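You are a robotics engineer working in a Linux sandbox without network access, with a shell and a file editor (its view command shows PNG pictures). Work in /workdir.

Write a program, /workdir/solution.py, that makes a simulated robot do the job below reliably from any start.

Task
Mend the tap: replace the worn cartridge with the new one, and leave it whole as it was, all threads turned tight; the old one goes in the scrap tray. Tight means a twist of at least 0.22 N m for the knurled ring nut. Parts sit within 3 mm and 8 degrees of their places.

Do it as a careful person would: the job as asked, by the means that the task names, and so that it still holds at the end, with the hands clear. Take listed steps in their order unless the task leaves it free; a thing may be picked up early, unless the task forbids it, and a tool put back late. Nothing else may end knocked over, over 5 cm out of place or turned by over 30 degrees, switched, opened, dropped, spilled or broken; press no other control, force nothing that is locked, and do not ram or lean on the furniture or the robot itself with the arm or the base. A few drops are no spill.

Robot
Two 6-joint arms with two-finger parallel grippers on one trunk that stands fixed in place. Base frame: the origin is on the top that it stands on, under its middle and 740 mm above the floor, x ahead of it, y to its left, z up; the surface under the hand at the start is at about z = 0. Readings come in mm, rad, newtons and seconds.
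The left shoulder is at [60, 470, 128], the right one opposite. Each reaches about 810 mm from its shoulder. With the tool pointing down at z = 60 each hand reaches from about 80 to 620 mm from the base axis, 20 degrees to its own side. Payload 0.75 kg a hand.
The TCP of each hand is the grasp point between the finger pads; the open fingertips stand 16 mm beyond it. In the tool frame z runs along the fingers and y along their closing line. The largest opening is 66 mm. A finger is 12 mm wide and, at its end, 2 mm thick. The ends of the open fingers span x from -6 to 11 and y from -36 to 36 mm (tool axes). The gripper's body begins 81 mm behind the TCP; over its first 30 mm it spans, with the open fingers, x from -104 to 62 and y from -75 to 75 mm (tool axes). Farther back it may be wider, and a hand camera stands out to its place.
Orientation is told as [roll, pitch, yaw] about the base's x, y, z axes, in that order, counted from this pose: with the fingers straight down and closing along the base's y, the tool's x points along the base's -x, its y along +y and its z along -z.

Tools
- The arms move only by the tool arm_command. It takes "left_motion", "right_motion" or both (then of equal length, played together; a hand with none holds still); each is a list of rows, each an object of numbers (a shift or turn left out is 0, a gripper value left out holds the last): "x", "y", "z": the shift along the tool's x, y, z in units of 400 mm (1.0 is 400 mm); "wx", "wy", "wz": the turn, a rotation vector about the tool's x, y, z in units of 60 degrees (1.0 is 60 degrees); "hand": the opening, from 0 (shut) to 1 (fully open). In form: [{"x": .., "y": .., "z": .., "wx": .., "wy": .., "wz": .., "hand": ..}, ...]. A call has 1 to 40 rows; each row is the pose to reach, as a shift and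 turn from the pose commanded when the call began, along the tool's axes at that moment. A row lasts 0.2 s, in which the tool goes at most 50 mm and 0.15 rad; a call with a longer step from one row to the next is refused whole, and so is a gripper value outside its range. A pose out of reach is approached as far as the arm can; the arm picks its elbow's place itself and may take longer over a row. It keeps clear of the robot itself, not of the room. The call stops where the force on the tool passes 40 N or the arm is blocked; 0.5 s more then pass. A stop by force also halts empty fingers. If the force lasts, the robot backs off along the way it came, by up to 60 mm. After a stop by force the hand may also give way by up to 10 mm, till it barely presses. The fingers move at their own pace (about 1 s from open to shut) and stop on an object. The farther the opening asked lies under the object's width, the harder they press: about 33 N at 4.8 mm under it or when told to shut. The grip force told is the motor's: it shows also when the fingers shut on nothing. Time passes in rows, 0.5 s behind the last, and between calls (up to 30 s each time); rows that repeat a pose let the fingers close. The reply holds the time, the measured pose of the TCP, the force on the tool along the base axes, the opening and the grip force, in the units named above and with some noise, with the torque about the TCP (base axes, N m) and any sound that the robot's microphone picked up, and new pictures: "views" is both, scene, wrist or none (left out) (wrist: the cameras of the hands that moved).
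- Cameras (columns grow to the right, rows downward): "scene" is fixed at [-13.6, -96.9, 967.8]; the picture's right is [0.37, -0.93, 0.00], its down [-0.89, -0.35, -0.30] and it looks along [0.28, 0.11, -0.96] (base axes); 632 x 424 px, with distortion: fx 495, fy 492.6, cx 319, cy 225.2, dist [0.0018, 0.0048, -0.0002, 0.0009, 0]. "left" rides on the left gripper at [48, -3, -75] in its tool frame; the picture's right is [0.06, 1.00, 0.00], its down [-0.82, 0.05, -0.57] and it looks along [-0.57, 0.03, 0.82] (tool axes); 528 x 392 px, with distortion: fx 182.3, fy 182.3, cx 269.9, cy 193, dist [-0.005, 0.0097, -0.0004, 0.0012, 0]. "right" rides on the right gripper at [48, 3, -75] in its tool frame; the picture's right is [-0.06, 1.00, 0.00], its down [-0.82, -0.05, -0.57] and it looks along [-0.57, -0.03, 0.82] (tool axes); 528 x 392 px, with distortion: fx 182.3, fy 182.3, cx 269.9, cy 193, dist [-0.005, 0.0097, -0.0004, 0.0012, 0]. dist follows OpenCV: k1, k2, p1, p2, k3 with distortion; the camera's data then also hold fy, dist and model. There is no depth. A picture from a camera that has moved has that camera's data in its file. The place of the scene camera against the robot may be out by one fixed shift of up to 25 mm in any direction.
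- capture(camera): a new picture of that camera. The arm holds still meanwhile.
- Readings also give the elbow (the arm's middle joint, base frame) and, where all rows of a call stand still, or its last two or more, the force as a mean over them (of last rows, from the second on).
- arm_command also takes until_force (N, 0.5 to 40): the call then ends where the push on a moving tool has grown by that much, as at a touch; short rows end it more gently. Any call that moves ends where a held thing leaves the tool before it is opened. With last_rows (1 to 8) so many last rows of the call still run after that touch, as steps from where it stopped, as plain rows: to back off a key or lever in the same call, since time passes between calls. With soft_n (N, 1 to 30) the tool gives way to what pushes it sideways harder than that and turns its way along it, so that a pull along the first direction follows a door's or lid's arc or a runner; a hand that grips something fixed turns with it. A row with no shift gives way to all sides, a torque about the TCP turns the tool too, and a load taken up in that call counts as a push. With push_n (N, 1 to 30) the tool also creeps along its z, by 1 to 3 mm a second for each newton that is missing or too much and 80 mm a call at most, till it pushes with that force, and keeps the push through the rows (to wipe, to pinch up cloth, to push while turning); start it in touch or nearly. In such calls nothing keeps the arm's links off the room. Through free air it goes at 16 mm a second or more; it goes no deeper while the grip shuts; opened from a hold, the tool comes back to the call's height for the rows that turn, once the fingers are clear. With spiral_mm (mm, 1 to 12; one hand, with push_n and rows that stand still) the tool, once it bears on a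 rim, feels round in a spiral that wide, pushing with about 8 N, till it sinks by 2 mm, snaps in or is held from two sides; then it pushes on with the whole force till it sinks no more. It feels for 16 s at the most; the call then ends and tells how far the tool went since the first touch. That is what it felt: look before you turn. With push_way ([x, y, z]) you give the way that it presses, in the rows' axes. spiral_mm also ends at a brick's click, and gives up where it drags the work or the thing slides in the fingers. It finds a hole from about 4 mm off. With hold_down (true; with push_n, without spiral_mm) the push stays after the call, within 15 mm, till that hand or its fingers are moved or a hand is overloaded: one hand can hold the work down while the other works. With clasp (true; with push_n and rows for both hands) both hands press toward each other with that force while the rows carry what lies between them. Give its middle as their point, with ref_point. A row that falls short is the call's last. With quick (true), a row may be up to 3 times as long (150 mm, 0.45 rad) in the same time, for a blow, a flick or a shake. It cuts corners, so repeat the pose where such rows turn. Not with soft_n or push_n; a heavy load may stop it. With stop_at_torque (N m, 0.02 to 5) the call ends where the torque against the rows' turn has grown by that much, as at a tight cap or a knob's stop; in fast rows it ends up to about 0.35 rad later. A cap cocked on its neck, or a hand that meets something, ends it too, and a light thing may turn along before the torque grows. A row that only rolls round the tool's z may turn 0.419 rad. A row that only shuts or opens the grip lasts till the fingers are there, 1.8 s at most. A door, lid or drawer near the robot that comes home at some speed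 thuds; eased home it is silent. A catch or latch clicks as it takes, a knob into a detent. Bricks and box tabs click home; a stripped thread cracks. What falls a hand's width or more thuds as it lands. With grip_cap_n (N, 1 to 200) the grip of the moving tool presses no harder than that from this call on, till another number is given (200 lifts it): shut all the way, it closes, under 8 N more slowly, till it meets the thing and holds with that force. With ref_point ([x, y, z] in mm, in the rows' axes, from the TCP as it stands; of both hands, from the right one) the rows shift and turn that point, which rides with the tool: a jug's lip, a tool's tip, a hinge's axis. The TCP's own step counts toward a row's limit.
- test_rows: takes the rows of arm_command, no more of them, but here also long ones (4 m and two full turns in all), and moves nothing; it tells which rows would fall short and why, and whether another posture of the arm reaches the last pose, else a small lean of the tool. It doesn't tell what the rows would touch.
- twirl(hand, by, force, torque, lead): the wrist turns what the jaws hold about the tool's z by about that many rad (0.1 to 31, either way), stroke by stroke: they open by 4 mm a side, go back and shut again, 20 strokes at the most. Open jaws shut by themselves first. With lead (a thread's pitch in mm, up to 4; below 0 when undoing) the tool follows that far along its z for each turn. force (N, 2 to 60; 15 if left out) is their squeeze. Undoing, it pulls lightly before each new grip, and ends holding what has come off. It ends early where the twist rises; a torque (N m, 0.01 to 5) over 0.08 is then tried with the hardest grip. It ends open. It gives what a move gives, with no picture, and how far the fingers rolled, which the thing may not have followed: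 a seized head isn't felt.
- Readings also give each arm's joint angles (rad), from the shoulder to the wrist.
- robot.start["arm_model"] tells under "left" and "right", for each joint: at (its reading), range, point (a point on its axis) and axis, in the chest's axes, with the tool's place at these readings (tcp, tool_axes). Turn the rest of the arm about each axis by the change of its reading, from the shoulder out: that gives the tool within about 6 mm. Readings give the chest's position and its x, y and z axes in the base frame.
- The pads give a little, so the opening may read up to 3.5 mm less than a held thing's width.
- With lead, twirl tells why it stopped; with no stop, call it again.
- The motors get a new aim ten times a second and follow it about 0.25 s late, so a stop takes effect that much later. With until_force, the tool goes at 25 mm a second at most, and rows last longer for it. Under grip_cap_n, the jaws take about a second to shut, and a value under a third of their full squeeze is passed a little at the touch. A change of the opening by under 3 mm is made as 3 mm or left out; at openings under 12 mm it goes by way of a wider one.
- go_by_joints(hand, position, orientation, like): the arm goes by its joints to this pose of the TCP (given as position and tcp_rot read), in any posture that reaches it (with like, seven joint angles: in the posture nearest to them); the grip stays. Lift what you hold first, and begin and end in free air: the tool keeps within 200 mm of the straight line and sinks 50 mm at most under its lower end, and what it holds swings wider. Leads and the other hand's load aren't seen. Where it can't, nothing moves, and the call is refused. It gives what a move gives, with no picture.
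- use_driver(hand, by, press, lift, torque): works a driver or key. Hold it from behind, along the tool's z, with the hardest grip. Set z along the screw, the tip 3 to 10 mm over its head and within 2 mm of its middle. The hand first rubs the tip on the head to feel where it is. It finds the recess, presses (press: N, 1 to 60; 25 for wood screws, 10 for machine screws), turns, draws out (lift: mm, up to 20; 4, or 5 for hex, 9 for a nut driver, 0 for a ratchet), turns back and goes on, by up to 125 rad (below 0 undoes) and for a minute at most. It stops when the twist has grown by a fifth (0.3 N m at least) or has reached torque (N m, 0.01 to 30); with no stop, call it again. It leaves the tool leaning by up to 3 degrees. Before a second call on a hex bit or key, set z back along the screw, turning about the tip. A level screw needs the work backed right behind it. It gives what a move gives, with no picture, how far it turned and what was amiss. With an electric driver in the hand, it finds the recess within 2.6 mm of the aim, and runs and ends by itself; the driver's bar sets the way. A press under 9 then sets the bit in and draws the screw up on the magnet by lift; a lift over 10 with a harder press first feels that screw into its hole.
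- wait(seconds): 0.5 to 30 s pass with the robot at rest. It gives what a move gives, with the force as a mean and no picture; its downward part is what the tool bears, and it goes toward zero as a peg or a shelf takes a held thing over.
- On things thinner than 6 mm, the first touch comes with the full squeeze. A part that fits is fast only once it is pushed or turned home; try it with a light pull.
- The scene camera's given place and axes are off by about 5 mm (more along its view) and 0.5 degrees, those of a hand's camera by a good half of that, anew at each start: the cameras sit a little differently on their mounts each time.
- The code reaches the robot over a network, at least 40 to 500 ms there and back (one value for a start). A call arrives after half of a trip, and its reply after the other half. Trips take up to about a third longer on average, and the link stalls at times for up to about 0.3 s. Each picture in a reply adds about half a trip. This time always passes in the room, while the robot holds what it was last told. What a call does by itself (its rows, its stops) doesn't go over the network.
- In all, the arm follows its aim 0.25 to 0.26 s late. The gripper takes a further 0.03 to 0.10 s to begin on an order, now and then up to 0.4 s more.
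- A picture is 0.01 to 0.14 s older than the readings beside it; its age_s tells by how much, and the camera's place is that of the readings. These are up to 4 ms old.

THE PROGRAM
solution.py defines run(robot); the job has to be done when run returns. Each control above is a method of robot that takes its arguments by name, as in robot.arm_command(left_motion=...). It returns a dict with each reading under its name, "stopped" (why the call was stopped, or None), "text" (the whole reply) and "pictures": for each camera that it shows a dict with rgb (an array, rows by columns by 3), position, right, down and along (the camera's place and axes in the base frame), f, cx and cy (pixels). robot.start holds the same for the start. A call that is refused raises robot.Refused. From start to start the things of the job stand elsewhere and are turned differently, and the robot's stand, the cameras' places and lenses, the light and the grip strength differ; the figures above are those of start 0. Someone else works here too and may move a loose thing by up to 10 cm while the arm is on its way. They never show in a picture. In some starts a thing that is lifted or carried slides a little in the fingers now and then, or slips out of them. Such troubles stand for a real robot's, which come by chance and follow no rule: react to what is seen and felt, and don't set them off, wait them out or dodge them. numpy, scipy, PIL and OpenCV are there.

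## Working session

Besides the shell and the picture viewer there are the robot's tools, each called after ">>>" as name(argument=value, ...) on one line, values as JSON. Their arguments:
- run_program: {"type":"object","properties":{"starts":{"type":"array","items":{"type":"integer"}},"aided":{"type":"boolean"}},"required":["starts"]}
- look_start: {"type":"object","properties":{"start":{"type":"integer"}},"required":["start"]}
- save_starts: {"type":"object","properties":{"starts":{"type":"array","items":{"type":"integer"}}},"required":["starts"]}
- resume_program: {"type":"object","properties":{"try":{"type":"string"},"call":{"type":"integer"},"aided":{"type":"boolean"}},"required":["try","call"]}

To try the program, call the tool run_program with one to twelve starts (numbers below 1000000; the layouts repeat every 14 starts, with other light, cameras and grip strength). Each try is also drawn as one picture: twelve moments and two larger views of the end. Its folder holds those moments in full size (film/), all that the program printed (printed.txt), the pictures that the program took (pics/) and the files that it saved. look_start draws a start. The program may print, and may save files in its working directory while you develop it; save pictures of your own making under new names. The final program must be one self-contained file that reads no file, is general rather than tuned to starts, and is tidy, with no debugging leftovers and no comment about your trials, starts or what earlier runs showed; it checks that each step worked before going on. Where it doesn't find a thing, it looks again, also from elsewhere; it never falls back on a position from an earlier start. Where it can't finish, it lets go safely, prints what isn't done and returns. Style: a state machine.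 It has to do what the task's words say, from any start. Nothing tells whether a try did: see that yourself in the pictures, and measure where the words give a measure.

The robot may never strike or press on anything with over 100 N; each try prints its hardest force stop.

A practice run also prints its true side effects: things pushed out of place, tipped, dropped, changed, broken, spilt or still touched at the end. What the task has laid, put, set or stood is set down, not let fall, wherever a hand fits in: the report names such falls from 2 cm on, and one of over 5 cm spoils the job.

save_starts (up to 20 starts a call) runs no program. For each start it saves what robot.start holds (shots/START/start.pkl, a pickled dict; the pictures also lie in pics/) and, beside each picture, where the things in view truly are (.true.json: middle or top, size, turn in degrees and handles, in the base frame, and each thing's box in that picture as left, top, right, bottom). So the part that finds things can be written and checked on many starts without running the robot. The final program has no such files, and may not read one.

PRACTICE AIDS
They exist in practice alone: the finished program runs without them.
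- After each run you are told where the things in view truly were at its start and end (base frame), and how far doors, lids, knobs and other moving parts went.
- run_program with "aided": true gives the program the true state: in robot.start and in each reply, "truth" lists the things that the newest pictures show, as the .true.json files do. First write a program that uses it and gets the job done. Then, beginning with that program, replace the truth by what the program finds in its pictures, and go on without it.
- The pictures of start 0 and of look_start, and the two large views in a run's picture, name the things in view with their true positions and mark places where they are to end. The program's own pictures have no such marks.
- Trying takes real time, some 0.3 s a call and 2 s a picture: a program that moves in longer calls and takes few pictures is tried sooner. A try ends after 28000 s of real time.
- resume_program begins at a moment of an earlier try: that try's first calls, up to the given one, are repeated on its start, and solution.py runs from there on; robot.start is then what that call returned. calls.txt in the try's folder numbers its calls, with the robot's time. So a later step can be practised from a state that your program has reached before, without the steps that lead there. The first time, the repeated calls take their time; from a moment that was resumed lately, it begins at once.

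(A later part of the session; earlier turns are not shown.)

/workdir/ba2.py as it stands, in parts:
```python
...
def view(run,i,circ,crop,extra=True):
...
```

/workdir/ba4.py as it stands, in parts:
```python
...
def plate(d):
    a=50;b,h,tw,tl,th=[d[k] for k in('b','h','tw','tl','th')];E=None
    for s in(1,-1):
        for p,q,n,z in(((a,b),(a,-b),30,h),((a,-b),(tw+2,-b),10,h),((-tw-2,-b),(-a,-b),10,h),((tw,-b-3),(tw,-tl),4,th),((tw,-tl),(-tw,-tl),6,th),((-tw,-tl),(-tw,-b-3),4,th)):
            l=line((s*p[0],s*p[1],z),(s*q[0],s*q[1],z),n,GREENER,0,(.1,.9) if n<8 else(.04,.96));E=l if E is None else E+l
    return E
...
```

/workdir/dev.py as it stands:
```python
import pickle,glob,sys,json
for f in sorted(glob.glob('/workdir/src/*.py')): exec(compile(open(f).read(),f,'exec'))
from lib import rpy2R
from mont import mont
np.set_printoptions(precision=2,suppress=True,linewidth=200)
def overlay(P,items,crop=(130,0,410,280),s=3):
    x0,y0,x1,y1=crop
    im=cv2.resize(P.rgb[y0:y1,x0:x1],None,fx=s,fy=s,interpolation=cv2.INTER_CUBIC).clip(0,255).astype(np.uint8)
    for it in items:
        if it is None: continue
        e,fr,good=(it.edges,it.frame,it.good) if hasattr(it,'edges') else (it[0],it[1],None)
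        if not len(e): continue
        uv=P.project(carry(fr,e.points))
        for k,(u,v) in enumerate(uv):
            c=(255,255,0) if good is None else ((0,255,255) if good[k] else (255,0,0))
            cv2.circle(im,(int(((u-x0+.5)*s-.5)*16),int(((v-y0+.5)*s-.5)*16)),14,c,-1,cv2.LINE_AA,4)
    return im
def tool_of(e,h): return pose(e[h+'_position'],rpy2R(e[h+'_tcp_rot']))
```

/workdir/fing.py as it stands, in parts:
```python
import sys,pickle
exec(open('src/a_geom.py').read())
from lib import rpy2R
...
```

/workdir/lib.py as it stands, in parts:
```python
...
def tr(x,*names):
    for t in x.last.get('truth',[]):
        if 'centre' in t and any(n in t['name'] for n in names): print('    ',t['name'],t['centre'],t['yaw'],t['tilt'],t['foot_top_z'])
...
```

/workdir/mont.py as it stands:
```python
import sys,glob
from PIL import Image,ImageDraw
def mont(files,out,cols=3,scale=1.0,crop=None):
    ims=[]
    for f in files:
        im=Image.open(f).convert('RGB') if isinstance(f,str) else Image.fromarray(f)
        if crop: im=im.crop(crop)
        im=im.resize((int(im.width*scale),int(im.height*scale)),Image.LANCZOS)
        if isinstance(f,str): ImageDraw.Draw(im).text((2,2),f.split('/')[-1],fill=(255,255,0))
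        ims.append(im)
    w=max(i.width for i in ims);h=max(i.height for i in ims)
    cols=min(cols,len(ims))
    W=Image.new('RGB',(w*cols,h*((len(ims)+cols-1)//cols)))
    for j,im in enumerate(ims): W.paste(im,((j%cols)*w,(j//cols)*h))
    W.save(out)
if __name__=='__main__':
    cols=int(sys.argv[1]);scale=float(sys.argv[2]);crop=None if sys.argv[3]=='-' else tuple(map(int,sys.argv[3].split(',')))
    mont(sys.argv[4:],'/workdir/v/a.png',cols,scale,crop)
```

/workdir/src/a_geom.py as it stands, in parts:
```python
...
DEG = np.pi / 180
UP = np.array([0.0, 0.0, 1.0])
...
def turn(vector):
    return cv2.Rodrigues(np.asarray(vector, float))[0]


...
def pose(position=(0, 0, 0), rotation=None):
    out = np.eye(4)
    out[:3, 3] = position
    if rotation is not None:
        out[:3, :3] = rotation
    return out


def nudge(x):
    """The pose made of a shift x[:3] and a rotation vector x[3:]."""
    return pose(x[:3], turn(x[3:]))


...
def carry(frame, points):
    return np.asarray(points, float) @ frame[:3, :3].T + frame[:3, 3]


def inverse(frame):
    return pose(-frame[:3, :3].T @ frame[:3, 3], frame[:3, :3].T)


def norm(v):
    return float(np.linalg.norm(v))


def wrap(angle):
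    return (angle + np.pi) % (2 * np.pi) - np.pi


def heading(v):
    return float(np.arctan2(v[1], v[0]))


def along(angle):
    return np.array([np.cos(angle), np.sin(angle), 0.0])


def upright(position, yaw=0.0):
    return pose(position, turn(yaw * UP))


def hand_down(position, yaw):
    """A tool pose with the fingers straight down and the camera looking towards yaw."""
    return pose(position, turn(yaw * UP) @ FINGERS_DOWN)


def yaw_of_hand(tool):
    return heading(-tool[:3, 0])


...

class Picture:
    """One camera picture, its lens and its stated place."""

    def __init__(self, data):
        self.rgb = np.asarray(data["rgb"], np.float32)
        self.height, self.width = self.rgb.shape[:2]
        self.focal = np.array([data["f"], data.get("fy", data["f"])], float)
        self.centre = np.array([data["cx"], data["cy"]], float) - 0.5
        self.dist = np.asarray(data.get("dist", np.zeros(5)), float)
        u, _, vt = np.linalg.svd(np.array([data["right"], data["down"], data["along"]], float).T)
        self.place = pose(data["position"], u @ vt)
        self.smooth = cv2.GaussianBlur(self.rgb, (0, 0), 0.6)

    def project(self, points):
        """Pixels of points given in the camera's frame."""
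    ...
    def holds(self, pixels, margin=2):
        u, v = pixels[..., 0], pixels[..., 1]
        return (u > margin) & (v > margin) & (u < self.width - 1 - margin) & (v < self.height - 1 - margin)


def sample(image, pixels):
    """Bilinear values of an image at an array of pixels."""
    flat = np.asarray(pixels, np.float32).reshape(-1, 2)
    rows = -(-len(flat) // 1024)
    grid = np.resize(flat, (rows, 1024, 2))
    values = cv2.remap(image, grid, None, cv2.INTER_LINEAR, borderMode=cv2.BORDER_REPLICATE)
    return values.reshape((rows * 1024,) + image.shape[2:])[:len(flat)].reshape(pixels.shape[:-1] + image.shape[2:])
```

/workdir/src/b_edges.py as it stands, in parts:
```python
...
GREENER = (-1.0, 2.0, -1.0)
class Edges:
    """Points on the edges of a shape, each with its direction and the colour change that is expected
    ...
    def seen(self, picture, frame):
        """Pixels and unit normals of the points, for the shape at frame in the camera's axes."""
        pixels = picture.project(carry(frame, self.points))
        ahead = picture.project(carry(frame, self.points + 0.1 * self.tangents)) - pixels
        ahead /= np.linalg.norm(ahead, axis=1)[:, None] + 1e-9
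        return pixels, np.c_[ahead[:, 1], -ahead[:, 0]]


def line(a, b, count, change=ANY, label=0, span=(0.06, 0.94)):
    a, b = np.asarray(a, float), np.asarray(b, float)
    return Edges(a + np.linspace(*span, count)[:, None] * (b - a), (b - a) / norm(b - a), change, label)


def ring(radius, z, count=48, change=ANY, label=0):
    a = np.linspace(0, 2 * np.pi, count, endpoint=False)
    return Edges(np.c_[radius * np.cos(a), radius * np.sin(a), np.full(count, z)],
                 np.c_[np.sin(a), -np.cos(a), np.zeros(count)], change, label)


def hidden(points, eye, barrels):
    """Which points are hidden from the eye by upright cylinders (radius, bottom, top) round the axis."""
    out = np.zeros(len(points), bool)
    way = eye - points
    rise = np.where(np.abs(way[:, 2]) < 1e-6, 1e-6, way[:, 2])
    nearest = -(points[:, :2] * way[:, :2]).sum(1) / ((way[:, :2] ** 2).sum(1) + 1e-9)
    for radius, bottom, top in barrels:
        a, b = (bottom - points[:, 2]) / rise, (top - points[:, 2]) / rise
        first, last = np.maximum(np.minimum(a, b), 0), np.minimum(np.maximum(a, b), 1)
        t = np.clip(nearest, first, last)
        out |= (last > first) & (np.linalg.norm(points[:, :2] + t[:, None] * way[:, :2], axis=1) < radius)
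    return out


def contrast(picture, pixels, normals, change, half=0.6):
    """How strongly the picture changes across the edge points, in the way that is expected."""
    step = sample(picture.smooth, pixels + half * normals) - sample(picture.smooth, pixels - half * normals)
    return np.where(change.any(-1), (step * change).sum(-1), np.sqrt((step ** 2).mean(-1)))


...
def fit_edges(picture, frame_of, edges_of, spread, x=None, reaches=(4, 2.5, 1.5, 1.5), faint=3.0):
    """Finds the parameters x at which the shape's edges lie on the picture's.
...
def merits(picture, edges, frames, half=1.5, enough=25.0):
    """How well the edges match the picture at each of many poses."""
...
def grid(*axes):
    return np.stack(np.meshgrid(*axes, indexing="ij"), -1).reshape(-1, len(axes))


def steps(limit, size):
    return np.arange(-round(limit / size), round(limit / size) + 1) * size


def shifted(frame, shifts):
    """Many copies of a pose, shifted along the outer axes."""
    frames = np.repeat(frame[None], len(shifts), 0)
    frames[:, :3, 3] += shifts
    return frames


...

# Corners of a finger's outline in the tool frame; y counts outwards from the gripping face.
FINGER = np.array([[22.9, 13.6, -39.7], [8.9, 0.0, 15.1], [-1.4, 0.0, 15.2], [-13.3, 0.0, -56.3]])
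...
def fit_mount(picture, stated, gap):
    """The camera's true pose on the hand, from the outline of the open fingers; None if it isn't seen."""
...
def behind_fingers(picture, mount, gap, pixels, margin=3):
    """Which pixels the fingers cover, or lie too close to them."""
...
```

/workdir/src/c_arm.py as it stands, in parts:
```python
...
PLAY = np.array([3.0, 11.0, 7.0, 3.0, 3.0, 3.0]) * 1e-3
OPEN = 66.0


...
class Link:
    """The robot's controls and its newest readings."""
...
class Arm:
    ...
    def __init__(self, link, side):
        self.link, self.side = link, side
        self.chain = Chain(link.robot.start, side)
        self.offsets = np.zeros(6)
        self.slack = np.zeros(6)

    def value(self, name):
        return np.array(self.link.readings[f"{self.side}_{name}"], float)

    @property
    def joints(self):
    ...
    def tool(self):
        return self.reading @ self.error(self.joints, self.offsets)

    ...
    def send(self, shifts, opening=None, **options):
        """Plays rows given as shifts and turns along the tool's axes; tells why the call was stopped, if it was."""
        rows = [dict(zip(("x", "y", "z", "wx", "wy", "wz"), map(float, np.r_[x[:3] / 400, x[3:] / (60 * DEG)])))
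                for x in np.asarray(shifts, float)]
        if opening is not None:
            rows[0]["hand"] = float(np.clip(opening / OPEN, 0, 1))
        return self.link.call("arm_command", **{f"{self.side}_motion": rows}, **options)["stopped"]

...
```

```bash
cd /workdir; git init -q . 2>/dev/null; printf 'runs\nshots\nv\npics\nstart0\n__pycache__\n*.pkl\n' > .gitignore; mv src/c_arm.py src/e_arm.py
python3 - <<'E'
s=open('src/a_geom.py').read()
s=s.replace('''        self.smooth = cv2.GaussianBlur(self.rgb, (0, 0), 0.6)
''','''        self.smooth = cv2.GaussianBlur(self.rgb, (0, 0), 0.6)
        self.tones = tones_of(self.rgb)
''')
s=s.replace('''class Picture:
''','''def tones_of(rgb):
    """Greenness, warmth and brightness of each pixel on a log scale, counted from those of the green table."""
    red, green, blue = np.log(cv2.GaussianBlur(rgb, (0, 0), 0.9) + 6).transpose(2, 0, 1)
    tones = np.dstack([green - (red + blue) / 2, red - blue, (red + green + blue) / 3])
    some = tones[::3, ::3].reshape(-1, 3)
    some = some[(some[:, 2] > 3.4) & (np.abs(some[:, 1]) < 0.5) & (some[:, 0] > 0.1)]
    return tones - (np.median(some, 0) if len(some) > 300 else np.float32([0.2, 0.05, 4.8]))


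def likeness(tones, colour):
    """How well tones match a colour given as the lowest and highest tones that it has: 0 to 1."""
    low, high = np.float32(colour)
    return np.exp(-((np.maximum(np.maximum(low - tones, tones - high), 0) / np.float32([0.05, 0.12, 0.2])) ** 2).sum(-1))


TABLE = (-0.05, -0.2, -1.1), (0.3, 0.3, 0.9)
SLATE = (-0.3, -0.3, -1.5), (-0.15, 0.2, 0.4)
CHROME = (-0.4, -0.3, -2.0), (-0.15, 0.4, 1.5)
BRASS = (-0.35, 0.5, -1.8), (0.5, 2.2, 1.2)
BROWN = (-0.35, 0.05, -1.8), (-0.13, 0.8, 0.9)
BLUE = (-0.6, -2.5, -2.2), (0.1, -0.7, 0.5)
RED = (-1.5, 0.9, -2.2), (-0.5, 2.8, 0.5)


class Picture:
''')
open('src/a_geom.py','w').write(s)
s=open('src/b_edges.py').read()
a=s.index('def hidden(');b=s.index('def contrast(')
s=s[:a]+'''def hidden(points, eye, solids):
    """Which points are hidden from the eye, or nearly, by upright cylinders (x, y, radius, bottom, top)."""
    out = np.zeros(len(points), bool)
    way = eye - points
    rise = np.where(np.abs(way[:, 2]) < 1e-6, 1e-6, way[:, 2])
    length = np.linalg.norm(way, axis=1)
    for x, y, radius, bottom, top in solids:
        flat = points[:, :2] - (x, y)
        a, b = (bottom + 0.8 - points[:, 2]) / rise, (top - 0.8 - points[:, 2]) / rise
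        first, last = np.maximum(np.minimum(a, b), 0), np.minimum(np.maximum(a, b), 1)
        t = np.clip(-(flat * way[:, :2]).sum(1) / ((way[:, :2] ** 2).sum(1) + 1e-9), first, last)
        margin = np.clip(0.06 * t * length - 1.5, -0.8, 2.5)
        out |= (last > first) & (np.linalg.norm(flat + t[:, None] * way[:, :2], axis=1) < radius + margin)
    return out


'''+s[b:]
open('src/b_edges.py','w').write(s)
E
cat > src/c_shapes.py <<'E'


# ---------------------------------------------------------------- the tap and its parts

def spots(radius, z, count):
    return ring(radius, z, count).points


class Shape:
    """A thing's edges, and the upright cylinders that fill it.  Its origin is the foot of its axis."""

    def __init__(self, edges, solids, matt=False):
        self.edges, self.solids, self.matt = edges, np.array(solids, float), matt

    def outline(self, eye):
        """The edges, with the sides of the cylinders if those stand out from the background."""
        edges = self.edges
        for _, _, radius, bottom, top in self.solids if self.matt else ():
            if norm(eye[:2]) > 1.3 * radius:
                for side in (-1, 1):
                    foot = radius * along(heading(eye) + side * np.arccos(radius / norm(eye[:2])))
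                    edges = edges + line(foot + bottom * UP, foot + top * UP, int((top - bottom) / 3), span=(0.15, 0.85))
        return edges


class Part(Shape):
    """A loose part.  face are points of its upper side that show its colour, around are points just beside
    it; seat is the height of its foot in the tap, and grip that of the TCP over its foot."""

    def __init__(self, name, shape, colour, face, around, seat, grip):
        super().__init__(shape.edges, shape.solids, shape.matt)
        self.name, self.colour, self.face, self.around = name, colour, face, around
        self.seat, self.grip = seat, grip
        self.radius, self.height = self.solids[0, 2], self.solids[:, 4].max()
        self.has_handle = bool(self.solids[:, 0].any())


def plate_edges():
    pieces = []
    for a, b, count, z in (((-60, 50), (60, 50), 30, 8), ((60, 50), (60, 14), 10, 8), ((60, -14), (60, -50), 10, 8),
                           ((63, 12), (82, 12), 4, 4), ((82, 12), (82, -12), 6, 4), ((82, -12), (63, -12), 4, 4)):
        for side in (-1, 1):
            pieces.append(line(np.r_[side * np.array(a), z], np.r_[side * np.array(b), z], count, GREENER,
                               span=(0.1, 0.9) if count < 8 else (0.04, 0.96)))
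    return sum(pieces[1:], pieces[0])


def handle_edges():
    corners = [(24, 9.1, 17), (84.5, 8.4, 22), (84.5, -8.4, 22), (24, -9.1, 17)]
    return line(*corners[:2], 20) + line(*corners[1:3], 6, span=(0.2, 0.8)) + line(*corners[2:], 20)


PLATE = Shape(plate_edges(), [(0, 0, 31, 9, 13)] + [(x, 0, 13, 45, 78) for x in range(30, 110, 10)] + [(110, 0, 14, 35, 72)])
BODY = Shape(ring(27.65, 78) + ring(20.6, 96.5), [(0, 0, 28, 8, 78), (0, 0, 20.6, 78, 96.5)])
NECK_TOP = 96.5
CARTRIDGE = Shape(ring(17.0, 32.4) + ring(11.2, 41.9, 32) + ring(4.85, 61, 16) + ring(17.2, 0.3, 36),
                  [(0, 0, 17.5, 0, 32.4), (0, 0, 11.2, 32.4, 41.9), (0, 0, 5, 41.9, 61)], matt=True)


def tap_parts():
    """The worn and the new cartridge, the ring nut, the shroud and the lever."""
    cartridge = dict(shape=CARTRIDGE, face=np.r_[spots(14, 32, 10), spots(8, 42, 6)], around=spots(27, 24, 16),
                     seat=78, grip=37)
    nut = Shape(ring(24.2, 28) + ring(12.5, 28, 24) + ring(24.75, 0), [(0, 0, 25, 0, 28)], matt=True)
    shroud = Shape(ring(27.9, 42) + ring(12.8, 42, 24), [(0, 0, 28.5, 0, 42)])
    lever = Shape(ring(17.95, 25) + ring(20.95, 21.8) + ring(20.9, 0) + handle_edges(),
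                  [(0, 0, 21, 0, 22), (0, 0, 18, 22, 25)] + [(x, 0, 8.5, 10, 14 + x / 12) for x in range(28, 80, 8)])
    return (Part("worn cartridge", colour=BROWN, **cartridge),
            Part("new cartridge", colour=BLUE, **cartridge),
            Part("ring nut", nut, BRASS, spots(18.5, 28, 16), spots(33, 22, 16), seat=86, grip=19),
            Part("shroud", shroud, CHROME, np.r_[spots(17, 42, 8), spots(23, 42, 12)], spots(35, 42, 16), seat=78, grip=28),
            Part("lever", lever, CHROME, np.r_[spots(6, 25, 5), spots(14, 25, 11)], spots(27, 22, 16), seat=124, grip=19))
E
cat > src/d_sight.py <<'E'


# ---------------------------------------------------------------- seeing things

def peaks(scores, count, apart):
    """The indices of the highest scores in an array, no two of them closer than so many cells."""
    tops = np.argwhere(scores == ndimage.maximum_filter(scores, 2 * apart + 1, mode="nearest"))
    return [tuple(top) for top in tops[np.argsort(-scores[tuple(tops.T)])[:count]]]


class View:
    """A picture taken from a known place.  screens are the (shape, pose) of things that may hide others."""

    def __init__(self, picture, place, tool=None, gap=OPEN):
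        self.picture, self.place, self.tool, self.gap = picture, place, tool, gap
        self.screens = []

    def pixels(self, points):
        return self.picture.project(carry(inverse(self.place), points))

    def shows(self, points, screens=()):
        """Which points are in the picture with nothing known in front of them."""
        flat = np.reshape(points, (-1, 3))
        pixels = self.pixels(flat)
        out = self.picture.holds(pixels) & ((flat - self.place[:3, 3]) @ self.place[:3, 2] > 10)
        if self.tool is not None:
            out &= ~behind_fingers(self.picture, inverse(self.tool) @ self.place, self.gap, pixels)
        for shape, frame in self.screens + list(screens):
            back = inverse(frame)
            out &= ~hidden(carry(back, flat), carry(back, self.place[:3, 3]), shape.solids)
        return out.reshape(np.shape(points)[:-1])

    def colour(self, points, colour):
        return likeness(sample(self.picture.tones, self.pixels(points)), colour)

    def share(self, points, colour):
        """The share of the visible points, along the last axis, that have this colour; less if few are visible."""
        visible = self.shows(points)
        return (self.colour(points, colour) * visible).sum(-1) / np.maximum(visible.sum(-1), 0.6 * visible.shape[-1])

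    def edges(self, pieces, frame):
        """The visible edges of a thing made of (shape, pose in the thing), each labelled with its piece's number."""
        placed, found = [(shape, frame @ at) for shape, at in pieces], []
        for number, (shape, at) in enumerate(pieces):
            edges = shape.outline(carry(inverse(frame @ at), self.place[:3, 3]))
            found.append(Edges(carry(at, edges.points), edges.tangents @ at[:3, :3].T, edges.change, number))
        edges = sum(found[1:], found[0])
        return edges[self.shows(carry(frame, edges.points), placed)]

    def fit(self, pieces, guess, pivot, spread, reaches=(3, 2, 1.5)):
        """Fits a thing that may be off its guessed pose by spread: mm along and degrees about the pivot's axes."""
        before, after = inverse(self.place) @ pivot, inverse(pivot) @ guess
        fit = fit_edges(self.picture, lambda x: before @ nudge(x) @ after,
                        lambda frame: self.edges(pieces, self.place @ frame),
                        np.array(spread) * np.repeat([1, DEG], 3), reaches=reaches)
        fit.pose = self.place @ fit.frame
        return fit

    def best_of(self, pieces, guess, frames, half=1.0):
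        """Of many poses near the guess, the one at which the thing's edges match best."""
        edges = self.edges(pieces, guess)
        if len(edges) < 8:
            return guess
        return frames[merits(self.picture, edges, inverse(self.place) @ np.asarray(frames), half).argmax()]


def alone(shape):
    return [(shape, np.eye(4))]


CELL = 3.0
TABLE_CELLS = grid(np.arange(-60, 700, CELL), np.arange(-600, 600, CELL), [0.0]).reshape(254, 400, 3)


def box_template(length, width, yaw, band):
    """Two kernels that average over a band just inside, and just outside, a rectangle's border."""
    offsets = steps(np.hypot(length, width) / 2 + band + CELL, CELL)
    x, y, _ = (grid(offsets, offsets, [0.0]) @ turn(yaw * UP)).T.reshape(3, len(offsets), -1)
    beyond = np.maximum(np.abs(x) - length / 2, np.abs(y) - width / 2)
    bands = (beyond < -1) & (beyond > -band), (beyond > 1) & (beyond < band)
    return [np.float32(cells / cells.sum()) for cells in bands]


def find_boxes(view, length, width, z, colour, count):
    """The likeliest places of a coloured rectangle on the table, as (score, pose)."""
    points = TABLE_CELLS + z * UP
    visible = view.shows(points)
    inside, outside = (np.float32(np.where(visible, view.colour(points, each), 0.3)) for each in (colour, TABLE))
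    yaws = np.arange(0, np.pi, 5 * DEG)
    scores = np.array([cv2.filter2D(inside, -1, inner) * cv2.filter2D(outside, -1, outer)
                       for inner, outer in (box_template(length, width, yaw, 11) for yaw in yaws)])
    best = scores.max(0)
    return [(float(best[cell]), upright(TABLE_CELLS[cell], yaws[scores.argmax(0)[cell]])) for cell in peaks(best, count, 15)]


def find_taps(view, count=3):
    """The likeliest poses of the tap, with x along its spout, as (score, pose)."""
    found = []
    spout = grid(np.arange(70, 106, 5.0), [-3.0, 3.0], [72.0])
    for score, frame in find_boxes(view, 120, 100, 8, SLATE, count):
        ways = [frame, frame @ upright((0, 0, 0), np.pi)]
        found.append((score, max(ways, key=lambda way: view.share(carry(way, spout), CHROME))))
    return found


def find_standing(view, part, near, reach):
    """The fit of a part that stands upright within reach of a point, on that point's level; None if none is seen."""
    offsets = steps(reach, CELL)
    feet = (near + grid(offsets, offsets, [0.0])).reshape(len(offsets), -1, 1, 3)
    scores = view.share(feet + part.face, part.colour) * view.share(feet + part.around, TABLE)
    fits = []
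    for cell in peaks(scores, 4, 5):
        if scores[cell] > 0.2:
            guess = upright(feet[cell][0])
            if part.has_handle:
                guess = max((guess @ upright((0, 0, 0), yaw) for yaw in np.arange(0, 2 * np.pi, 3 * DEG)),
                            key=lambda way: view.share(carry(way, grid(np.arange(30, 81, 10.0), [-6.0, 6.0], [20.0])), CHROME))
            guess = view.best_of(alone(part), guess, shifted(guess, grid(steps(5, 1), steps(5, 1), steps(6, 3))))
            fit = view.fit(alone(part), guess, upright(guess[:3, 3] + part.grip * UP), [3, 3, 3, 0.7, 0.7, 5])
            fit.score = fit.share() * view.share(carry(fit.pose, part.face), part.colour) * min(1, len(fit.edges) / 50)
            fits.append(fit)
    fit = max(fits, key=lambda each: each.score, default=None)
    return fit if fit and fit.score > 0.4 else None


def find_held(view, part, guess):
    """The fit of the part between the fingers, which may have slid and swung from its guessed pose in the tool."""
    tries = [view.tool @ nudge(np.array([x, 0, z, 0, swing * DEG, 0])) @ guess
             for x, z, swing in grid(steps(9, 1), steps(12, 1.5), steps(18, 3))]
    expected = view.tool @ guess
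    fits = [view.fit(alone(part), start, view.tool, [3, 0.7, 3, 0.7, 5, 5])
            for start in (expected, view.best_of(alone(part), expected, tries))]
    return max(fits, key=lambda fit: fit.share())
E
python3 - <<'E'
s=open('/workdir/src/e_arm.py').read().replace("OPEN = 66.0\n","");open('/workdir/src/e_arm.py','w').write(s)
s=open('/workdir/src/b_edges.py').read().replace("# Corners of a finger's","OPEN = 66.0\n# Corners of a finger's");open('/workdir/src/b_edges.py','w').write(s)
E
cat > t3.py <<'E'
from dev import *
import time
for n in list(range(0,74,1)):
    s=pickle.load(open(f'shots/{n}/start.pkl','rb'))
    T={t['name']:t for t in json.load(open(glob.glob(f'shots/{n}/pics/*scene*.true.json')[0]))['things']}
    P=Picture(s['pictures']['scene']);v=View(P,P.place);t0=time.process_time()
    f=find_taps(v);tr=find_boxes(v,130,110,28,RED,2);t1=time.process_time()
    parts=tap_parts();c=find_standing(v,parts[1],np.array([280,0,0.]),360)
    g=lambda k:np.array(T[k]['centre'][:2]) if k in T else np.zeros(2)
    print(n,[round(x[0],2) for x in f],f[0][1][:2,3]-g('chrome shroud'),round(heading(f[0][1][:,0])/DEG),'tray',[round(x[0],2) for x in tr],tr[0][1][:2,3]-g('scrap tray'),round(wrap(2*(heading(tr[0][1][:,0])-T['scrap tray']['yaw']*DEG))/2/DEG),'new',c and (round(c.score,2),c.pose[:2,3]-g('new cartridge')),round(t1-t0,1),round(time.process_time()-t1,1))
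E
python3 t3.py
```

```text
0 [0.76, 0.5, 0.5] [ 4. 22.] -90 tray [0.6, 0.17] [ 4. 19.] 2 new (np.float64(0.66), array([ 4.06, 20.16])) 0.9 0.6
1 [0.63, 0.5, 0.43] [  6. -13.] -90 tray [0.53, 0.2] [  1. -22.] 0 new (np.float64(0.64), array([  0.69, -17.66])) 0.8 0.5
2 [0.48, 0.46, 0.41] [-91. -44.] 40 tray [0.6, 0.19] [12.  5.] -90 new (np.float64(0.52), array([ 8.86, -9.1 ])) 0.9 0.6
3 [0.8, 0.54, 0.44] [-14.  -2.] -90 tray [0.34, 0.0] [-21. -14.] -87 new (np.float64(0.67), array([-15.7 ,  -0.09])) 0.8 0.6
4 [0.67, 0.38, 0.37] [  1. -16.] -90 tray [0.45, 0.15] [  9. -23.] 0 new (np.float64(0.69), array([ -0.48, -17.57])) 0.8 0.5
5 [0.67, 0.5, 0.47] [4. 2.] -90 tray [0.44, 0.0] [ 9. -5.] 0 new (np.float64(0.61), array([3.72, 4.85])) 0.8 0.6
6 [0.68, 0.47, 0.42] [  4. -10.] 90 tray [0.37, 0.36] [-3. 25.] -90 new (np.float64(0.41), array([-11.41,   9.33])) 0.8 0.5
7 [0.66, 0.49, 0.46] [  1. -13.] -90 tray [0.46, 0.0] [  9. -26.] 0 new (np.float64(0.7), array([ -0.19, -16.27])) 0.8 0.5
8 [0.64, 0.57, 0.53] [ 4. 10.] -90 tray [0.65, 0.15] [9. 6.] 0 new (np.float64(0.68), array([3.77, 7.54])) 0.8 0.6
9 [0.53, 0.48, 0.42] [ 4. 43.] -5 tray [0.43, 0.18] [-15.   9.] 0 new (np.float64(0.69), array([-7.85, 10.4 ])) 0.9 0.5
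10 [0.7, 0.5, 0.46] [28. 11.] -90 tray [0.55, 0.0] [30. 10.] 0 new (np.float64(0.57), array([27.83,  9.98])) 0.9 0.5
11 [0.66, 0.49, 0.46] [ 10. -31.] -90 tray [0.38, 0.18] [ 18. -53.] 0 new (np.float64(0.56), array([ 13.45, -37.86])) 0.9 0.5
12 [0.66, 0.51, 0.45] [16. -8.] -90 tray [0.49, 0.46] [ 9. 24.] -90 new (np.float64(0.6), array([-0.39,  2.72])) 0.8 0.5
13 [0.64, 0.53, 0.41] [13. -7.] -90 tray [0.25, 0.21] [ 40. -25.] -89 new (np.float64(0.64), array([0.34, 7.7 ])) 0.8 0.6
14 [0.79, 0.51, 0.47] [16. -8.] -90 tray [0.51, 0.16] [ 19. -20.] 2 new (np.float64(0.62), array([ 17.5 , -10.11])) 0.8 0.5
15 [0.65, 0.55, 0.43] [12. 26.] -90 tray [0.53, 0.19] [ 4. 11.] 0 new (np.float64(0.78), array([ 9.99, 21.39])) 0.9 0.6
16 [0.73, 0.48, 0.46] [-16.  -5.] -90 tray [0.48, 0.17] [-18.  -7.] 0 new (np.float64(0.56), array([-16.82,  -4.66])) 0.9 0.6
17 [0.76, 0.49, 0.48] [  4. -11.] -90 tray [0.43, 0.17] [  6. -11.] -2 new (np.float64(0.64), array([ 3.68, -9.93])) 0.9 0.5
18 [0.81, 0.34, 0.34] [ -8. -13.] -90 tray [0.48, 0.16] [ -3. -23.] 0 new (np.float64(0.73), array([ -7.92, -16.26])) 0.9 0.5
19 [0.68, 0.54, 0.49] [ 7. 11.] -90 tray [0.48, 0.0] [12.  7.] 0 new (np.float64(0.66), array([ 4.06, 12.41])) 0.8 0.5
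20 [0.65, 0.56, 0.5] [ 16. -10.] -90 tray [0.29, 0.18] [ 54. -11.] 45 new (np.float64(0.63), array([2.18, 1.6 ])) 0.8 0.5
21 [0.67, 0.57, 0.52] [13. 11.] -90 tray [0.54, 0.09] [18.  4.] 0 new (np.float64(0.73), array([9.33, 7.69])) 0.8 0.6
22 [0.6, 0.49, 0.48] [ 1. -8.] -90 tray [0.67, 0.19] [  0. -15.] 0 new (np.float64(0.74), array([ -7.28, -12.33])) 0.9 0.5
23 [0.67, 0.43, 0.41] [ 19. -14.] -90 tray [0.48, 0.16] [ 12. -39.] -90 new (np.float64(0.69), array([ 14.95, -16.91])) 0.9 0.6
24 [0.75, 0.51, 0.47] [22. -7.] -90 tray [0.44, 0.17] [ 27. -17.] 0 new (np.float64(0.57), array([20.95, -9.51])) 0.9 0.6
25 [0.7, 0.49, 0.35] [ -2. -13.] -90 tray [0.47, 0.0] [  3. -17.] 0 new (np.float64(0.63), array([ -2.93, -14.88])) 0.9 0.5
26 [0.76, 0.56, 0.49] [-11.  19.] -90 tray [0.63, 0.15] [-6. 15.] 0 new (np.float64(0.72), array([-11.99,  19.04])) 0.9 0.6
27 [0.68, 0.49, 0.39] [-2. 11.] 90 tray [0.28, 0.2] [10. 11.] 86 new (np.float64(0.55), array([-20.52,  34.67])) 0.8 0.5
28 [0.52, 0.47, 0.4] [ -2. -17.] -90 tray [0.45, 0.19] [  7. -14.] -3 new (np.float64(0.57), array([-21.3 , -38.32])) 0.8 0.5
29 [0.64, 0.48, 0.42] [15.  8.] 180 tray [0.55, 0.17] [  7. -10.] 0 new (np.float64(0.66), array([ 4.55, -6.15])) 0.9 0.6
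30 [0.6, 0.48, 0.47] [23. 13.] 180 tray [0.54, 0.17] [18. -7.] 0 new (np.float64(0.6), array([13.22, -3.83])) 0.9 0.6
31 [0.76, 0.49, 0.45] [ 7. 19.] -90 tray [0.51, 0.17] [12. 13.] 3 new (np.float64(0.79), array([ 1.85, 17.73])) 0.9 0.6
32 [0.85, 0.5, 0.46] [10. 20.] -90 tray [0.63, 0.16] [12. 16.] 0 new (np.float64(0.75), array([ 7.12, 17.41])) 0.9 0.5
33 [0.62, 0.46, 0.42] [13.  5.] -90 tray [0.5, 0.0] [18.  4.] 0 new (np.float64(0.6), array([9.96, 4.9 ])) 0.8 0.5
34 [0.74, 0.46, 0.38] [-11.  23.] -90 tray [0.61, 0.16] [-6. 16.] 0 new (np.float64(0.74), array([-12.92,  18.9 ])) 0.9 0.6
35 [0.76, 0.49, 0.45] [16. -7.] -90 tray [0.48, 0.0] [ 21. -11.] 0 new (np.float64(0.53), array([14.28, -8.27])) 0.9 0.5
36 [0.75, 0.52, 0.48] [10. 13.] -90 tray [0.56, 0.15] [15.  9.] 0 new (np.float64(0.71), array([ 7.91, 10.73])) 0.9 0.5
37 [0.6, 0.53, 0.5] [ 4. 13.] -90 tray [0.65, 0.17] [9. 9.] 0 new (np.float64(0.64), array([ 6.99, 11.1 ])) 0.9 0.6
38 [0.81, 0.49, 0.44] [-5.  2.] -90 tray [0.46, 0.0] [-6. -5.] 0 new (np.float64(0.62), array([-8.42,  1.61])) 0.9 0.5
39 [0.67, 0.52, 0.49] [ 19. -19.] 90 tray [0.41, 0.37] [18. 10.] -90 new (np.float64(0.54), array([ 24.  , -25.27])) 0.9 0.6
40 [0.68, 0.58, 0.51] [ 13. -17.] -90 tray [0.4, 0.37] [9. 6.] -90 new (np.float64(0.52), array([-0.68, -2.28])) 0.8 0.5
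41 [0.67, 0.51, 0.5] [-2.  2.] -90 tray [0.33, 0.24] [13.  8.] -89 new (np.float64(0.66), array([-7.46, 10.64])) 0.8 0.5
42 [0.7, 0.55, 0.53] [22. 16.] -90 tray [0.5, 0.16] [16. 13.] 2 new (np.float64(0.59), array([20.04, 15.17])) 0.8 0.5
43 [0.64, 0.57, 0.47] [ 9. 23.] -90 tray [0.45, 0.17] [10. 26.] 0 new (np.float64(0.54), array([-0.51, -0.37])) 0.8 0.5
44 [0.59, 0.48, 0.44] [ 8. 10.] 180 tray [0.57, 0.14] [0. 2.] 0 new (np.float64(0.62), array([-1.14,  2.52])) 0.9 0.5
45 [0.78, 0.5, 0.49] [7. 1.] -90 tray [0.42, 0.0] [15. -5.] -2 new (np.float64(0.62), array([ 5.39, -0.46])) 0.9 0.6
46 [0.67, 0.51, 0.45] [ 4. -4.] -90 tray [0.43, 0.16] [ 12. -17.] 0 new None 0.9 0.6
47 [0.68, 0.5, 0.47] [28.  5.] -90 tray [0.45, 0.0] [36. -2.] 0 new (np.float64(0.59), array([25.23,  4.33])) 0.9 0.6
48 [0.67, 0.53, 0.5] [10. -4.] -90 tray [0.27, 0.19] [51. -2.] 45 new (np.float64(0.6), array([-6.24, 14.4 ])) 0.8 0.5
49 [0.62, 0.4, 0.38] [ 7. -4.] -90 tray [0.51, 0.0] [ 9. -5.] 0 new (np.float64(0.68), array([ 2.85, -3.29])) 0.8 0.5
50 [0.61, 0.5, 0.47] [13. 22.] 180 tray [0.56, 0.15] [ 9. 12.] 0 new (np.float64(0.68), array([ 3.3 , 12.47])) 0.9 0.5
51 [0.54, 0.48, 0.4] [-2.  7.] 0 tray [0.52, 0.19] [-18. -12.] 0 new (np.float64(0.7), array([-13.78, -10.06])) 0.9 0.5
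52 [0.74, 0.53, 0.47] [1. 8.] -90 tray [0.49, 0.0] [6. 4.] 0 new (np.float64(0.67), array([1.13, 7.2 ])) 0.9 0.6
53 [0.67, 0.55, 0.51] [  1. -28.] 90 tray [0.36, 0.17] [  9. -41.] 0 new (np.float64(0.49), array([  0.67, -24.87])) 0.9 0.5
54 [0.52, 0.51, 0.46] [-203.  -17.] -100 tray [0.25, 0.18] [ 66. -21.] -40 new None 0.9 0.6
55 [0.66, 0.51, 0.4] [-8. 20.] -90 tray [0.54, 0.08] [-2. 14.] 1 new (np.float64(0.67), array([-9.63, 16.17])) 0.8 0.5
56 [0.74, 0.51, 0.46] [-2.  4.] -90 tray [0.51, 0.12] [-2.  4.] 2 new (np.float64(0.66), array([-0.05,  5.37])) 0.8 0.5
57 [0.57, 0.51, 0.42] [30. -1.] 180 tray [0.58, 0.09] [ 19. -13.] 0 new (np.float64(0.69), array([ 19.35, -10.26])) 0.8 0.6
58 [0.48, 0.46, 0.4] [-100.  -38.] -130 tray [0.53, 0.17] [ 3. 11.] -90 new (np.float64(0.65), array([ -1.52, -11.34])) 0.8 0.5
59 [0.77, 0.5, 0.48] [13. -2.] -90 tray [0.4, 0.14] [ 9. -2.] 3 new (np.float64(0.66), array([ 9.32, -1.63])) 0.8 0.5
60 [0.73, 0.5, 0.44] [ 7. 20.] -90 tray [0.44, 0.16] [12. 10.] 0 new (np.float64(0.53), array([ 5.68, 18.96])) 0.9 0.6
61 [0.56, 0.52, 0.49] [-2. 11.] -90 tray [0.28, 0.24] [ 3. 82.] 0 new (np.float64(0.45), array([-2.31, 11.04])) 0.9 0.5
62 [0.57, 0.55, 0.5] [-5. 14.] -90 tray [0.33, 0.16] [3. 7.] 0 new (np.float64(0.55), array([-7.84, 18.57])) 0.9 0.6
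63 [0.66, 0.5, 0.45] [19.  8.] -90 tray [0.45, 0.01] [27. -5.] 0 new (np.float64(0.71), array([18.27,  4.71])) 0.9 0.5
64 [0.62, 0.51, 0.5] [  1. -23.] -90 tray [0.68, 0.18] [  3. -24.] 0 new (np.float64(0.77), array([ -3.18, -23.77])) 0.9 0.5
65 [0.55, 0.51, 0.47] [ 7. -8.] 0 tray [0.68, 0.19] [ 0. -6.] 0 new (np.float64(0.75), array([-3.69, -3.04])) 0.8 0.5
66 [0.65, 0.63, 0.51] [ 319. -550.] -90 tray [0.55, 0.0] [-3. 13.] 0 new (np.float64(0.62), array([-4.55, 12.96])) 0.8 0.5
67 [0.65, 0.47, 0.45] [ 34. -10.] -90 tray [0.44, 0.0] [ 39. -23.] 0 new (np.float64(0.65), array([ 35.72, -14.18])) 0.9 0.6
68 [0.69, 0.51, 0.48] [19.  7.] -90 tray [0.54, 0.17] [ 12. -15.] -90 new (np.float64(0.65), array([17.85,  6.2 ])) 0.9 0.5
69 [0.82, 0.54, 0.53] [-11.   5.] -90 tray [0.58, 0.17] [-11.   2.] 1 new (np.float64(0.69), array([-15.23,   3.31])) 0.9 0.6
70 [0.75, 0.5, 0.49] [ 22. -17.] -90 tray [0.46, 0.17] [ 19. -26.] 2 new (np.float64(0.66), array([ 19.39, -17.77])) 0.9 0.5
71 [0.72, 0.48, 0.41] [ 6. -4.] -90 tray [0.63, 0.15] [  4. -10.] 0 new (np.float64(0.77), array([ 3.97, -6.42])) 0.8 0.5
72 [0.83, 0.54, 0.54] [-13.  13.] -90 tray [0.64, 0.16] [-12.  17.] 0 new (np.float64(0.61), array([-11.98,  12.63])) 0.8 0.6
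73 [0.82, 0.49, 0.46] [ 1. 13.] -90 tray [0.49, 0.15] [ 0. 10.] -2 new (np.float64(0.71), array([-0.89, 12.3 ])) 0.8 0.5
```

```bash
cd /workdir; cat >> src/d_sight.py <<'E'


def tap_pieces(stack):
    """The tap with the parts that are on it, for fitting.  Piece 0 is the plate."""
    return [(PLATE, np.eye(4)), (BODY, np.eye(4))] + [(part, upright(part.seat * UP)) for part in stack]


def fit_tap_afresh(view, stack):
    """The fit of the tap in a hand camera's picture, wherever it stands; None if it isn't clearly there."""
    pieces = tap_pieces(stack)
    for _, box in find_boxes(view, 120, 100, 8, SLATE, 3):
        fits = []
        for quarter in range(4):
            guess = box @ upright((0, 0, 0), quarter * np.pi / 2)
            guess = view.fit(pieces[:1], guess, guess, [8, 8, 15, 2, 2, 6], (8, 5, 3, 2)).pose
            leans = [guess @ nudge(np.r_[0, 0, 0, lean, 0]) for lean in grid(steps(7, 0.5), steps(7, 0.5)) * DEG]
            guess = view.best_of(pieces[2:], guess, leans)
            fits.append(view.fit(pieces, guess, guess, [4, 4, 8, 2, 2, 2], (4, 3, 2, 1.5)))
        fit = max(fits, key=lambda each: each.share(0) + each.share(len(pieces) - 1))
        if fit.share(0) > 0.7 and fit.count(0) > 45 and fit.share(len(pieces) - 1) > 0.5:
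            return fit
    return None
E
python3 - <<'E'
s=open('/workdir/src/e_arm.py').read()
s=s.replace('''        self.slack = np.zeros(6)

    def value''','''        self.slack = np.zeros(6)
        picture = Picture(link.robot.start["pictures"][side])
        self.stated_mount = inverse(self.reading) @ picture.place
        self.mount = fit_mount(picture, self.stated_mount, self.gap)

    def value''')
s+='''
    def look(self):
        """A view through the hand's camera, taken at rest."""
        self.send([np.zeros(6)], views="wrist")
        picture = Picture(self.link.readings["pictures"][self.side])
        if self.mount is None and self.gap > OPEN - 2:
            self.mount = fit_mount(picture, self.stated_mount, self.gap)
        return View(picture, self.tool @ (self.stated_mount if self.mount is None else self.mount), self.tool, self.gap)
'''
open('/workdir/src/e_arm.py','w').write(s)
E
cat > solution.py <<'E'
import sys
sys.path.insert(0,'/workdir')
from dev import *
def run(robot):
    link=Link(robot);T={t['name']:t for t in robot.start['truth']}
    tap=np.array(T['chrome shroud']['centre'])*[1,1,0];h='left' if tap[1]>0 else 'right';sg=1 if h=='left' else -1
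    a=Arm(link,h);o=Arm(link,'right' if sg>0 else 'left')
    print('mounts',a.mount is not None,o.mount is not None)
    a.go(hand_down([220,330*sg,290],-sg*np.pi/2));o.go(hand_down([220,-330*sg,290],sg*np.pi/2))
    L=[]
    def look(arm):
        v=arm.look();L.append(dict(side=arm.side,pic=link.readings['pictures'][arm.side],joints=arm.joints,reading=arm.reading,gap=arm.gap,mount=arm.mount))
    sc=robot.capture(camera='scene')['pictures']['scene']
    look(a);look(o)
    b=heading(tap-a.chain.shoulder)
    for d,side,z,dy in((0,0,250,0),(0,0,185,0),(0,0,185,2.5),(0,0,185,-2.5),(-150,100,130,0),(-150,-100,130,0),(-170,0,60,0),(40,120,170,0)):
        p=tap+d*along(b)+side*along(b+np.pi/2)+z*UP
        if norm(p[:2])<130: continue
        yaw=b+dy if d==0 else heading(tap-p)
        a.go(hand_down(np.r_[a.tool[:2,3],max(a.tool[2,3],200)],yaw_of_hand(a.tool)));a.go(hand_down(np.r_[p[:2],max(z,200)],yaw));a.go(hand_down(p,yaw));look(a)
    a.go(hand_down(np.r_[a.tool[:2,3],200],yaw_of_hand(a.tool)));a.go(hand_down([220,330*sg,290],-sg*np.pi/2))
    b=heading(tap-o.chain.shoulder)
    for r,z in((430,250),(400,185)):
        o.go(hand_down(o.chain.shoulder*[1,1,0]+r*along(b)+z*UP,b));look(o)
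    pickle.dump((tap,{k:v for k,v in robot.start.items() if k!='pictures'},sc,L),open('cal.pkl','wb'))
E

```

```text
(no output)
```

>>> run_program(starts=[1,2,4,6,9,13,28,46], aided=true)

```text
start 1: the program ran to its end; ended at 81 s after 44 calls; force stops 0; side effects: none; picture: runs/013_start1/film.png
truly, at the start (base frame, mm): new cartridge middle [130.0, -47.0, 31.0], turned 175.0 degrees; chrome shroud middle [165.0, 100.0, 99.0], turned -90.0 degrees; tap lever middle [165.0, 68.0, 137.0], turned -90.0 degrees; scrap tray top [122.0, -197.0, 4.0], turned -130.0 degrees; mixer tap leaflet middle [412.0, -135.0, 133.0], turned -75.0 degrees; scrap tray middle [122.0, -197.0, 15.0], turned -130.0 degrees
truly, at the end (base frame, mm): new cartridge middle [130.0, -47.0, 31.0], turned 175.0 degrees; chrome shroud middle [165.0, 100.0, 99.0], turned -90.0 degrees; tap lever middle [165.0, 68.0, 137.0], turned -90.0 degrees; scrap tray top [122.0, -197.0, 4.0], turned -130.0 degrees; scrap tray middle [122.0, -197.0, 15.0], turned -130.0 degrees; mixer tap leaflet middle [412.0, -135.0, 133.0], turned -75.0 degrees
mounts True True

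start 2: the program ran to its end; ended at 48 s after 27 calls; force stops 0; side effects: none; picture: runs/013_start2/film.png
truly, at the start (base frame, mm): new cartridge middle [144.0, -79.0, 31.0], turned -3.0 degrees; chrome shroud middle [115.0, 50.0, 99.0], turned -90.0 degrees; tap lever middle [115.0, 18.0, 137.0], turned -90.0 degrees; scrap tray top [99.0, -200.0, 4.0], turned 100.0 degrees; mixer tap leaflet middle [359.0, -207.0, 133.0], turned -106.0 degrees; scrap tray middle [99.0, -200.0, 15.0], turned 100.0 degrees
truly, at the end (base frame, mm): new cartridge middle [144.0, -79.0, 31.0], turned -3.0 degrees; chrome shroud middle [115.0, 50.0, 99.0], turned -90.0 degrees; tap lever middle [115.0, 18.0, 137.0], turned -90.0 degrees; scrap tray top [99.0, -200.0, 4.0], turned 100.0 degrees; scrap tray middle [99.0, -200.0, 15.0], turned 100.0 degrees; mixer tap leaflet middle [359.0, -207.0, 133.0], turned -106.0 degrees
mounts True True

start 4: the program ran to its end; ended at 72 s after 40 calls; force stops 0; side effects: none; picture: runs/013_start4/film.png
truly, at the start (base frame, mm): new cartridge middle [277.0, -227.0, 31.0], turned -170.0 degrees; chrome shroud middle [215.0, -50.0, 99.0], turned -90.0 degrees; tap lever middle [215.0, -82.0, 137.0], turned -90.0 degrees; scrap tray top [225.0, -400.0, 4.0], turned -90.0 degrees; scrap tray middle [225.0, -400.0, 15.0], turned -90.0 degrees
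truly, at the end (base frame, mm): new cartridge middle [277.0, -227.0, 31.0], turned -170.0 degrees; chrome shroud middle [215.0, -50.0, 99.0], turned -90.0 degrees; tap lever middle [215.0, -82.0, 137.0], turned -90.0 degrees; scrap tray top [225.0, -400.0, 4.0], turned -90.0 degrees; scrap tray middle [225.0, -400.0, 15.0], turned -90.0 degrees
mounts True True

start 6: the program ran to its end; ended at 64 s after 40 calls; force stops 0; side effects: none; picture: runs/013_start6/film.png
truly, at the start (base frame, mm): new cartridge middle [175.0, -190.0, 31.0], turned -55.0 degrees; chrome shroud middle [215.0, -50.0, 99.0], turned -90.0 degrees; tap lever middle [215.0, -82.0, 137.0], turned -90.0 degrees; scrap tray top [225.0, -400.0, 4.0], turned -90.0 degrees; scrap tray middle [225.0, -400.0, 15.0], turned -90.0 degrees; mixer tap leaflet middle [484.0, -307.0, 133.0], turned -87.0 degrees
truly, at the end (base frame, mm): new cartridge middle [175.0, -190.0, 31.0], turned -55.0 degrees; chrome shroud middle [215.0, -50.0, 99.0], turned -90.0 degrees; tap lever middle [215.0, -82.0, 137.0], turned -90.0 degrees; scrap tray top [225.0, -400.0, 4.0], turned -90.0 degrees; scrap tray middle [225.0, -400.0, 15.0], turned -90.0 degrees; mixer tap leaflet middle [484.0, -307.0, 133.0], turned -87.0 degrees
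mounts True True

start 9: the program ran to its end; ended at 73 s after 44 calls; force stops 0; side effects: none; picture: runs/013_start9/film.png
truly, at the start (base frame, mm): new cartridge middle [194.0, -82.0, 31.0], turned 82.0 degrees; chrome shroud middle [215.0, 50.0, 99.0], turned -90.0 degrees; tap lever middle [215.0, 18.0, 137.0], turned -90.0 degrees; scrap tray top [225.0, -300.0, 4.0], turned -90.0 degrees; mixer tap leaflet middle [417.0, -116.0, 133.0], turned -84.0 degrees; scrap tray middle [225.0, -300.0, 15.0], turned -90.0 degrees
truly, at the end (base frame, mm): new cartridge middle [194.0, -82.0, 31.0], turned 82.0 degrees; chrome shroud middle [215.0, 50.0, 99.0], turned -90.0 degrees; tap lever middle [215.0, 18.0, 137.0], turned -90.0 degrees; mixer tap leaflet middle [417.0, -116.0, 133.0], turned -84.0 degrees; scrap tray middle [225.0, -300.0, 15.0], turned -90.0 degrees
mounts True True

start 13: the program ran to its end; ended at 74 s after 40 calls; force stops 0; side effects: none; picture: runs/013_start13/film.png
truly, at the start (base frame, mm): new cartridge middle [173.0, -229.0, 31.0], turned -159.0 degrees; chrome shroud middle [215.0, -50.0, 99.0], turned -90.0 degrees; tap lever middle [215.0, -82.0, 137.0], turned -90.0 degrees; scrap tray top [311.0, -206.0, 4.0], turned 159.0 degrees; scrap tray middle [311.0, -206.0, 15.0], turned 159.0 degrees; mixer tap leaflet middle [615.0, -121.0, 133.0], turned -81.0 degrees
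truly, at the end (base frame, mm): new cartridge middle [173.0, -229.0, 31.0], turned -159.0 degrees; chrome shroud middle [215.0, -50.0, 99.0], turned -90.0 degrees; tap lever middle [215.0, -82.0, 137.0], turned -90.0 degrees; scrap tray top [311.0, -206.0, 4.0], turned 159.0 degrees; scrap tray middle [311.0, -206.0, 15.0], turned 159.0 degrees
mounts True True

start 28: the program ran to its end; ended at 71 s after 44 calls; force stops 0; side effects: none; picture: runs/013_start28/film.png
truly, at the start (base frame, mm): new cartridge middle [325.0, 1.0, 31.0], turned 120.0 degrees; chrome shroud middle [215.0, 50.0, 99.0], turned -90.0 degrees; tap lever middle [215.0, 18.0, 137.0], turned -90.0 degrees; scrap tray top [212.0, -259.0, 4.0], turned -172.0 degrees; scrap tray middle [212.0, -259.0, 15.0], turned -172.0 degrees; mixer tap leaflet middle [569.0, -110.0, 133.0], turned -110.0 degrees
truly, at the end (base frame, mm): new cartridge middle [325.0, 1.0, 31.0], turned 120.0 degrees; chrome shroud middle [215.0, 50.0, 99.0], turned -90.0 degrees; tap lever middle [215.0, 18.0, 137.0], turned -90.0 degrees; scrap tray top [212.0, -259.0, 4.0], turned -172.0 degrees; scrap tray middle [212.0, -259.0, 15.0], turned -172.0 degrees; mixer tap leaflet middle [569.0, -110.0, 133.0], turned -110.0 degrees
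mounts True True

start 46: the program ran to its end; ended at 77 s after 40 calls; force stops 0; side effects: none; picture: runs/013_start46/film.png
truly, at the start (base frame, mm): new cartridge middle [277.0, -227.0, 31.0], turned -170.0 degrees; chrome shroud middle [215.0, -50.0, 99.0], turned -90.0 degrees; tap lever middle [215.0, -82.0, 137.0], turned -90.0 degrees; scrap tray top [225.0, -400.0, 4.0], turned -90.0 degrees; scrap tray middle [225.0, -400.0, 15.0], turned -90.0 degrees
truly, at the end (base frame, mm): new cartridge middle [277.0, -227.0, 31.0], turned -170.0 degrees; chrome shroud middle [215.0, -50.0, 99.0], turned -90.0 degrees; tap lever middle [215.0, -82.0, 137.0], turned -90.0 degrees; scrap tray top [225.0, -400.0, 4.0], turned -90.0 degrees; scrap tray middle [225.0, -400.0, 15.0], turned -90.0 degrees
mounts True True
```

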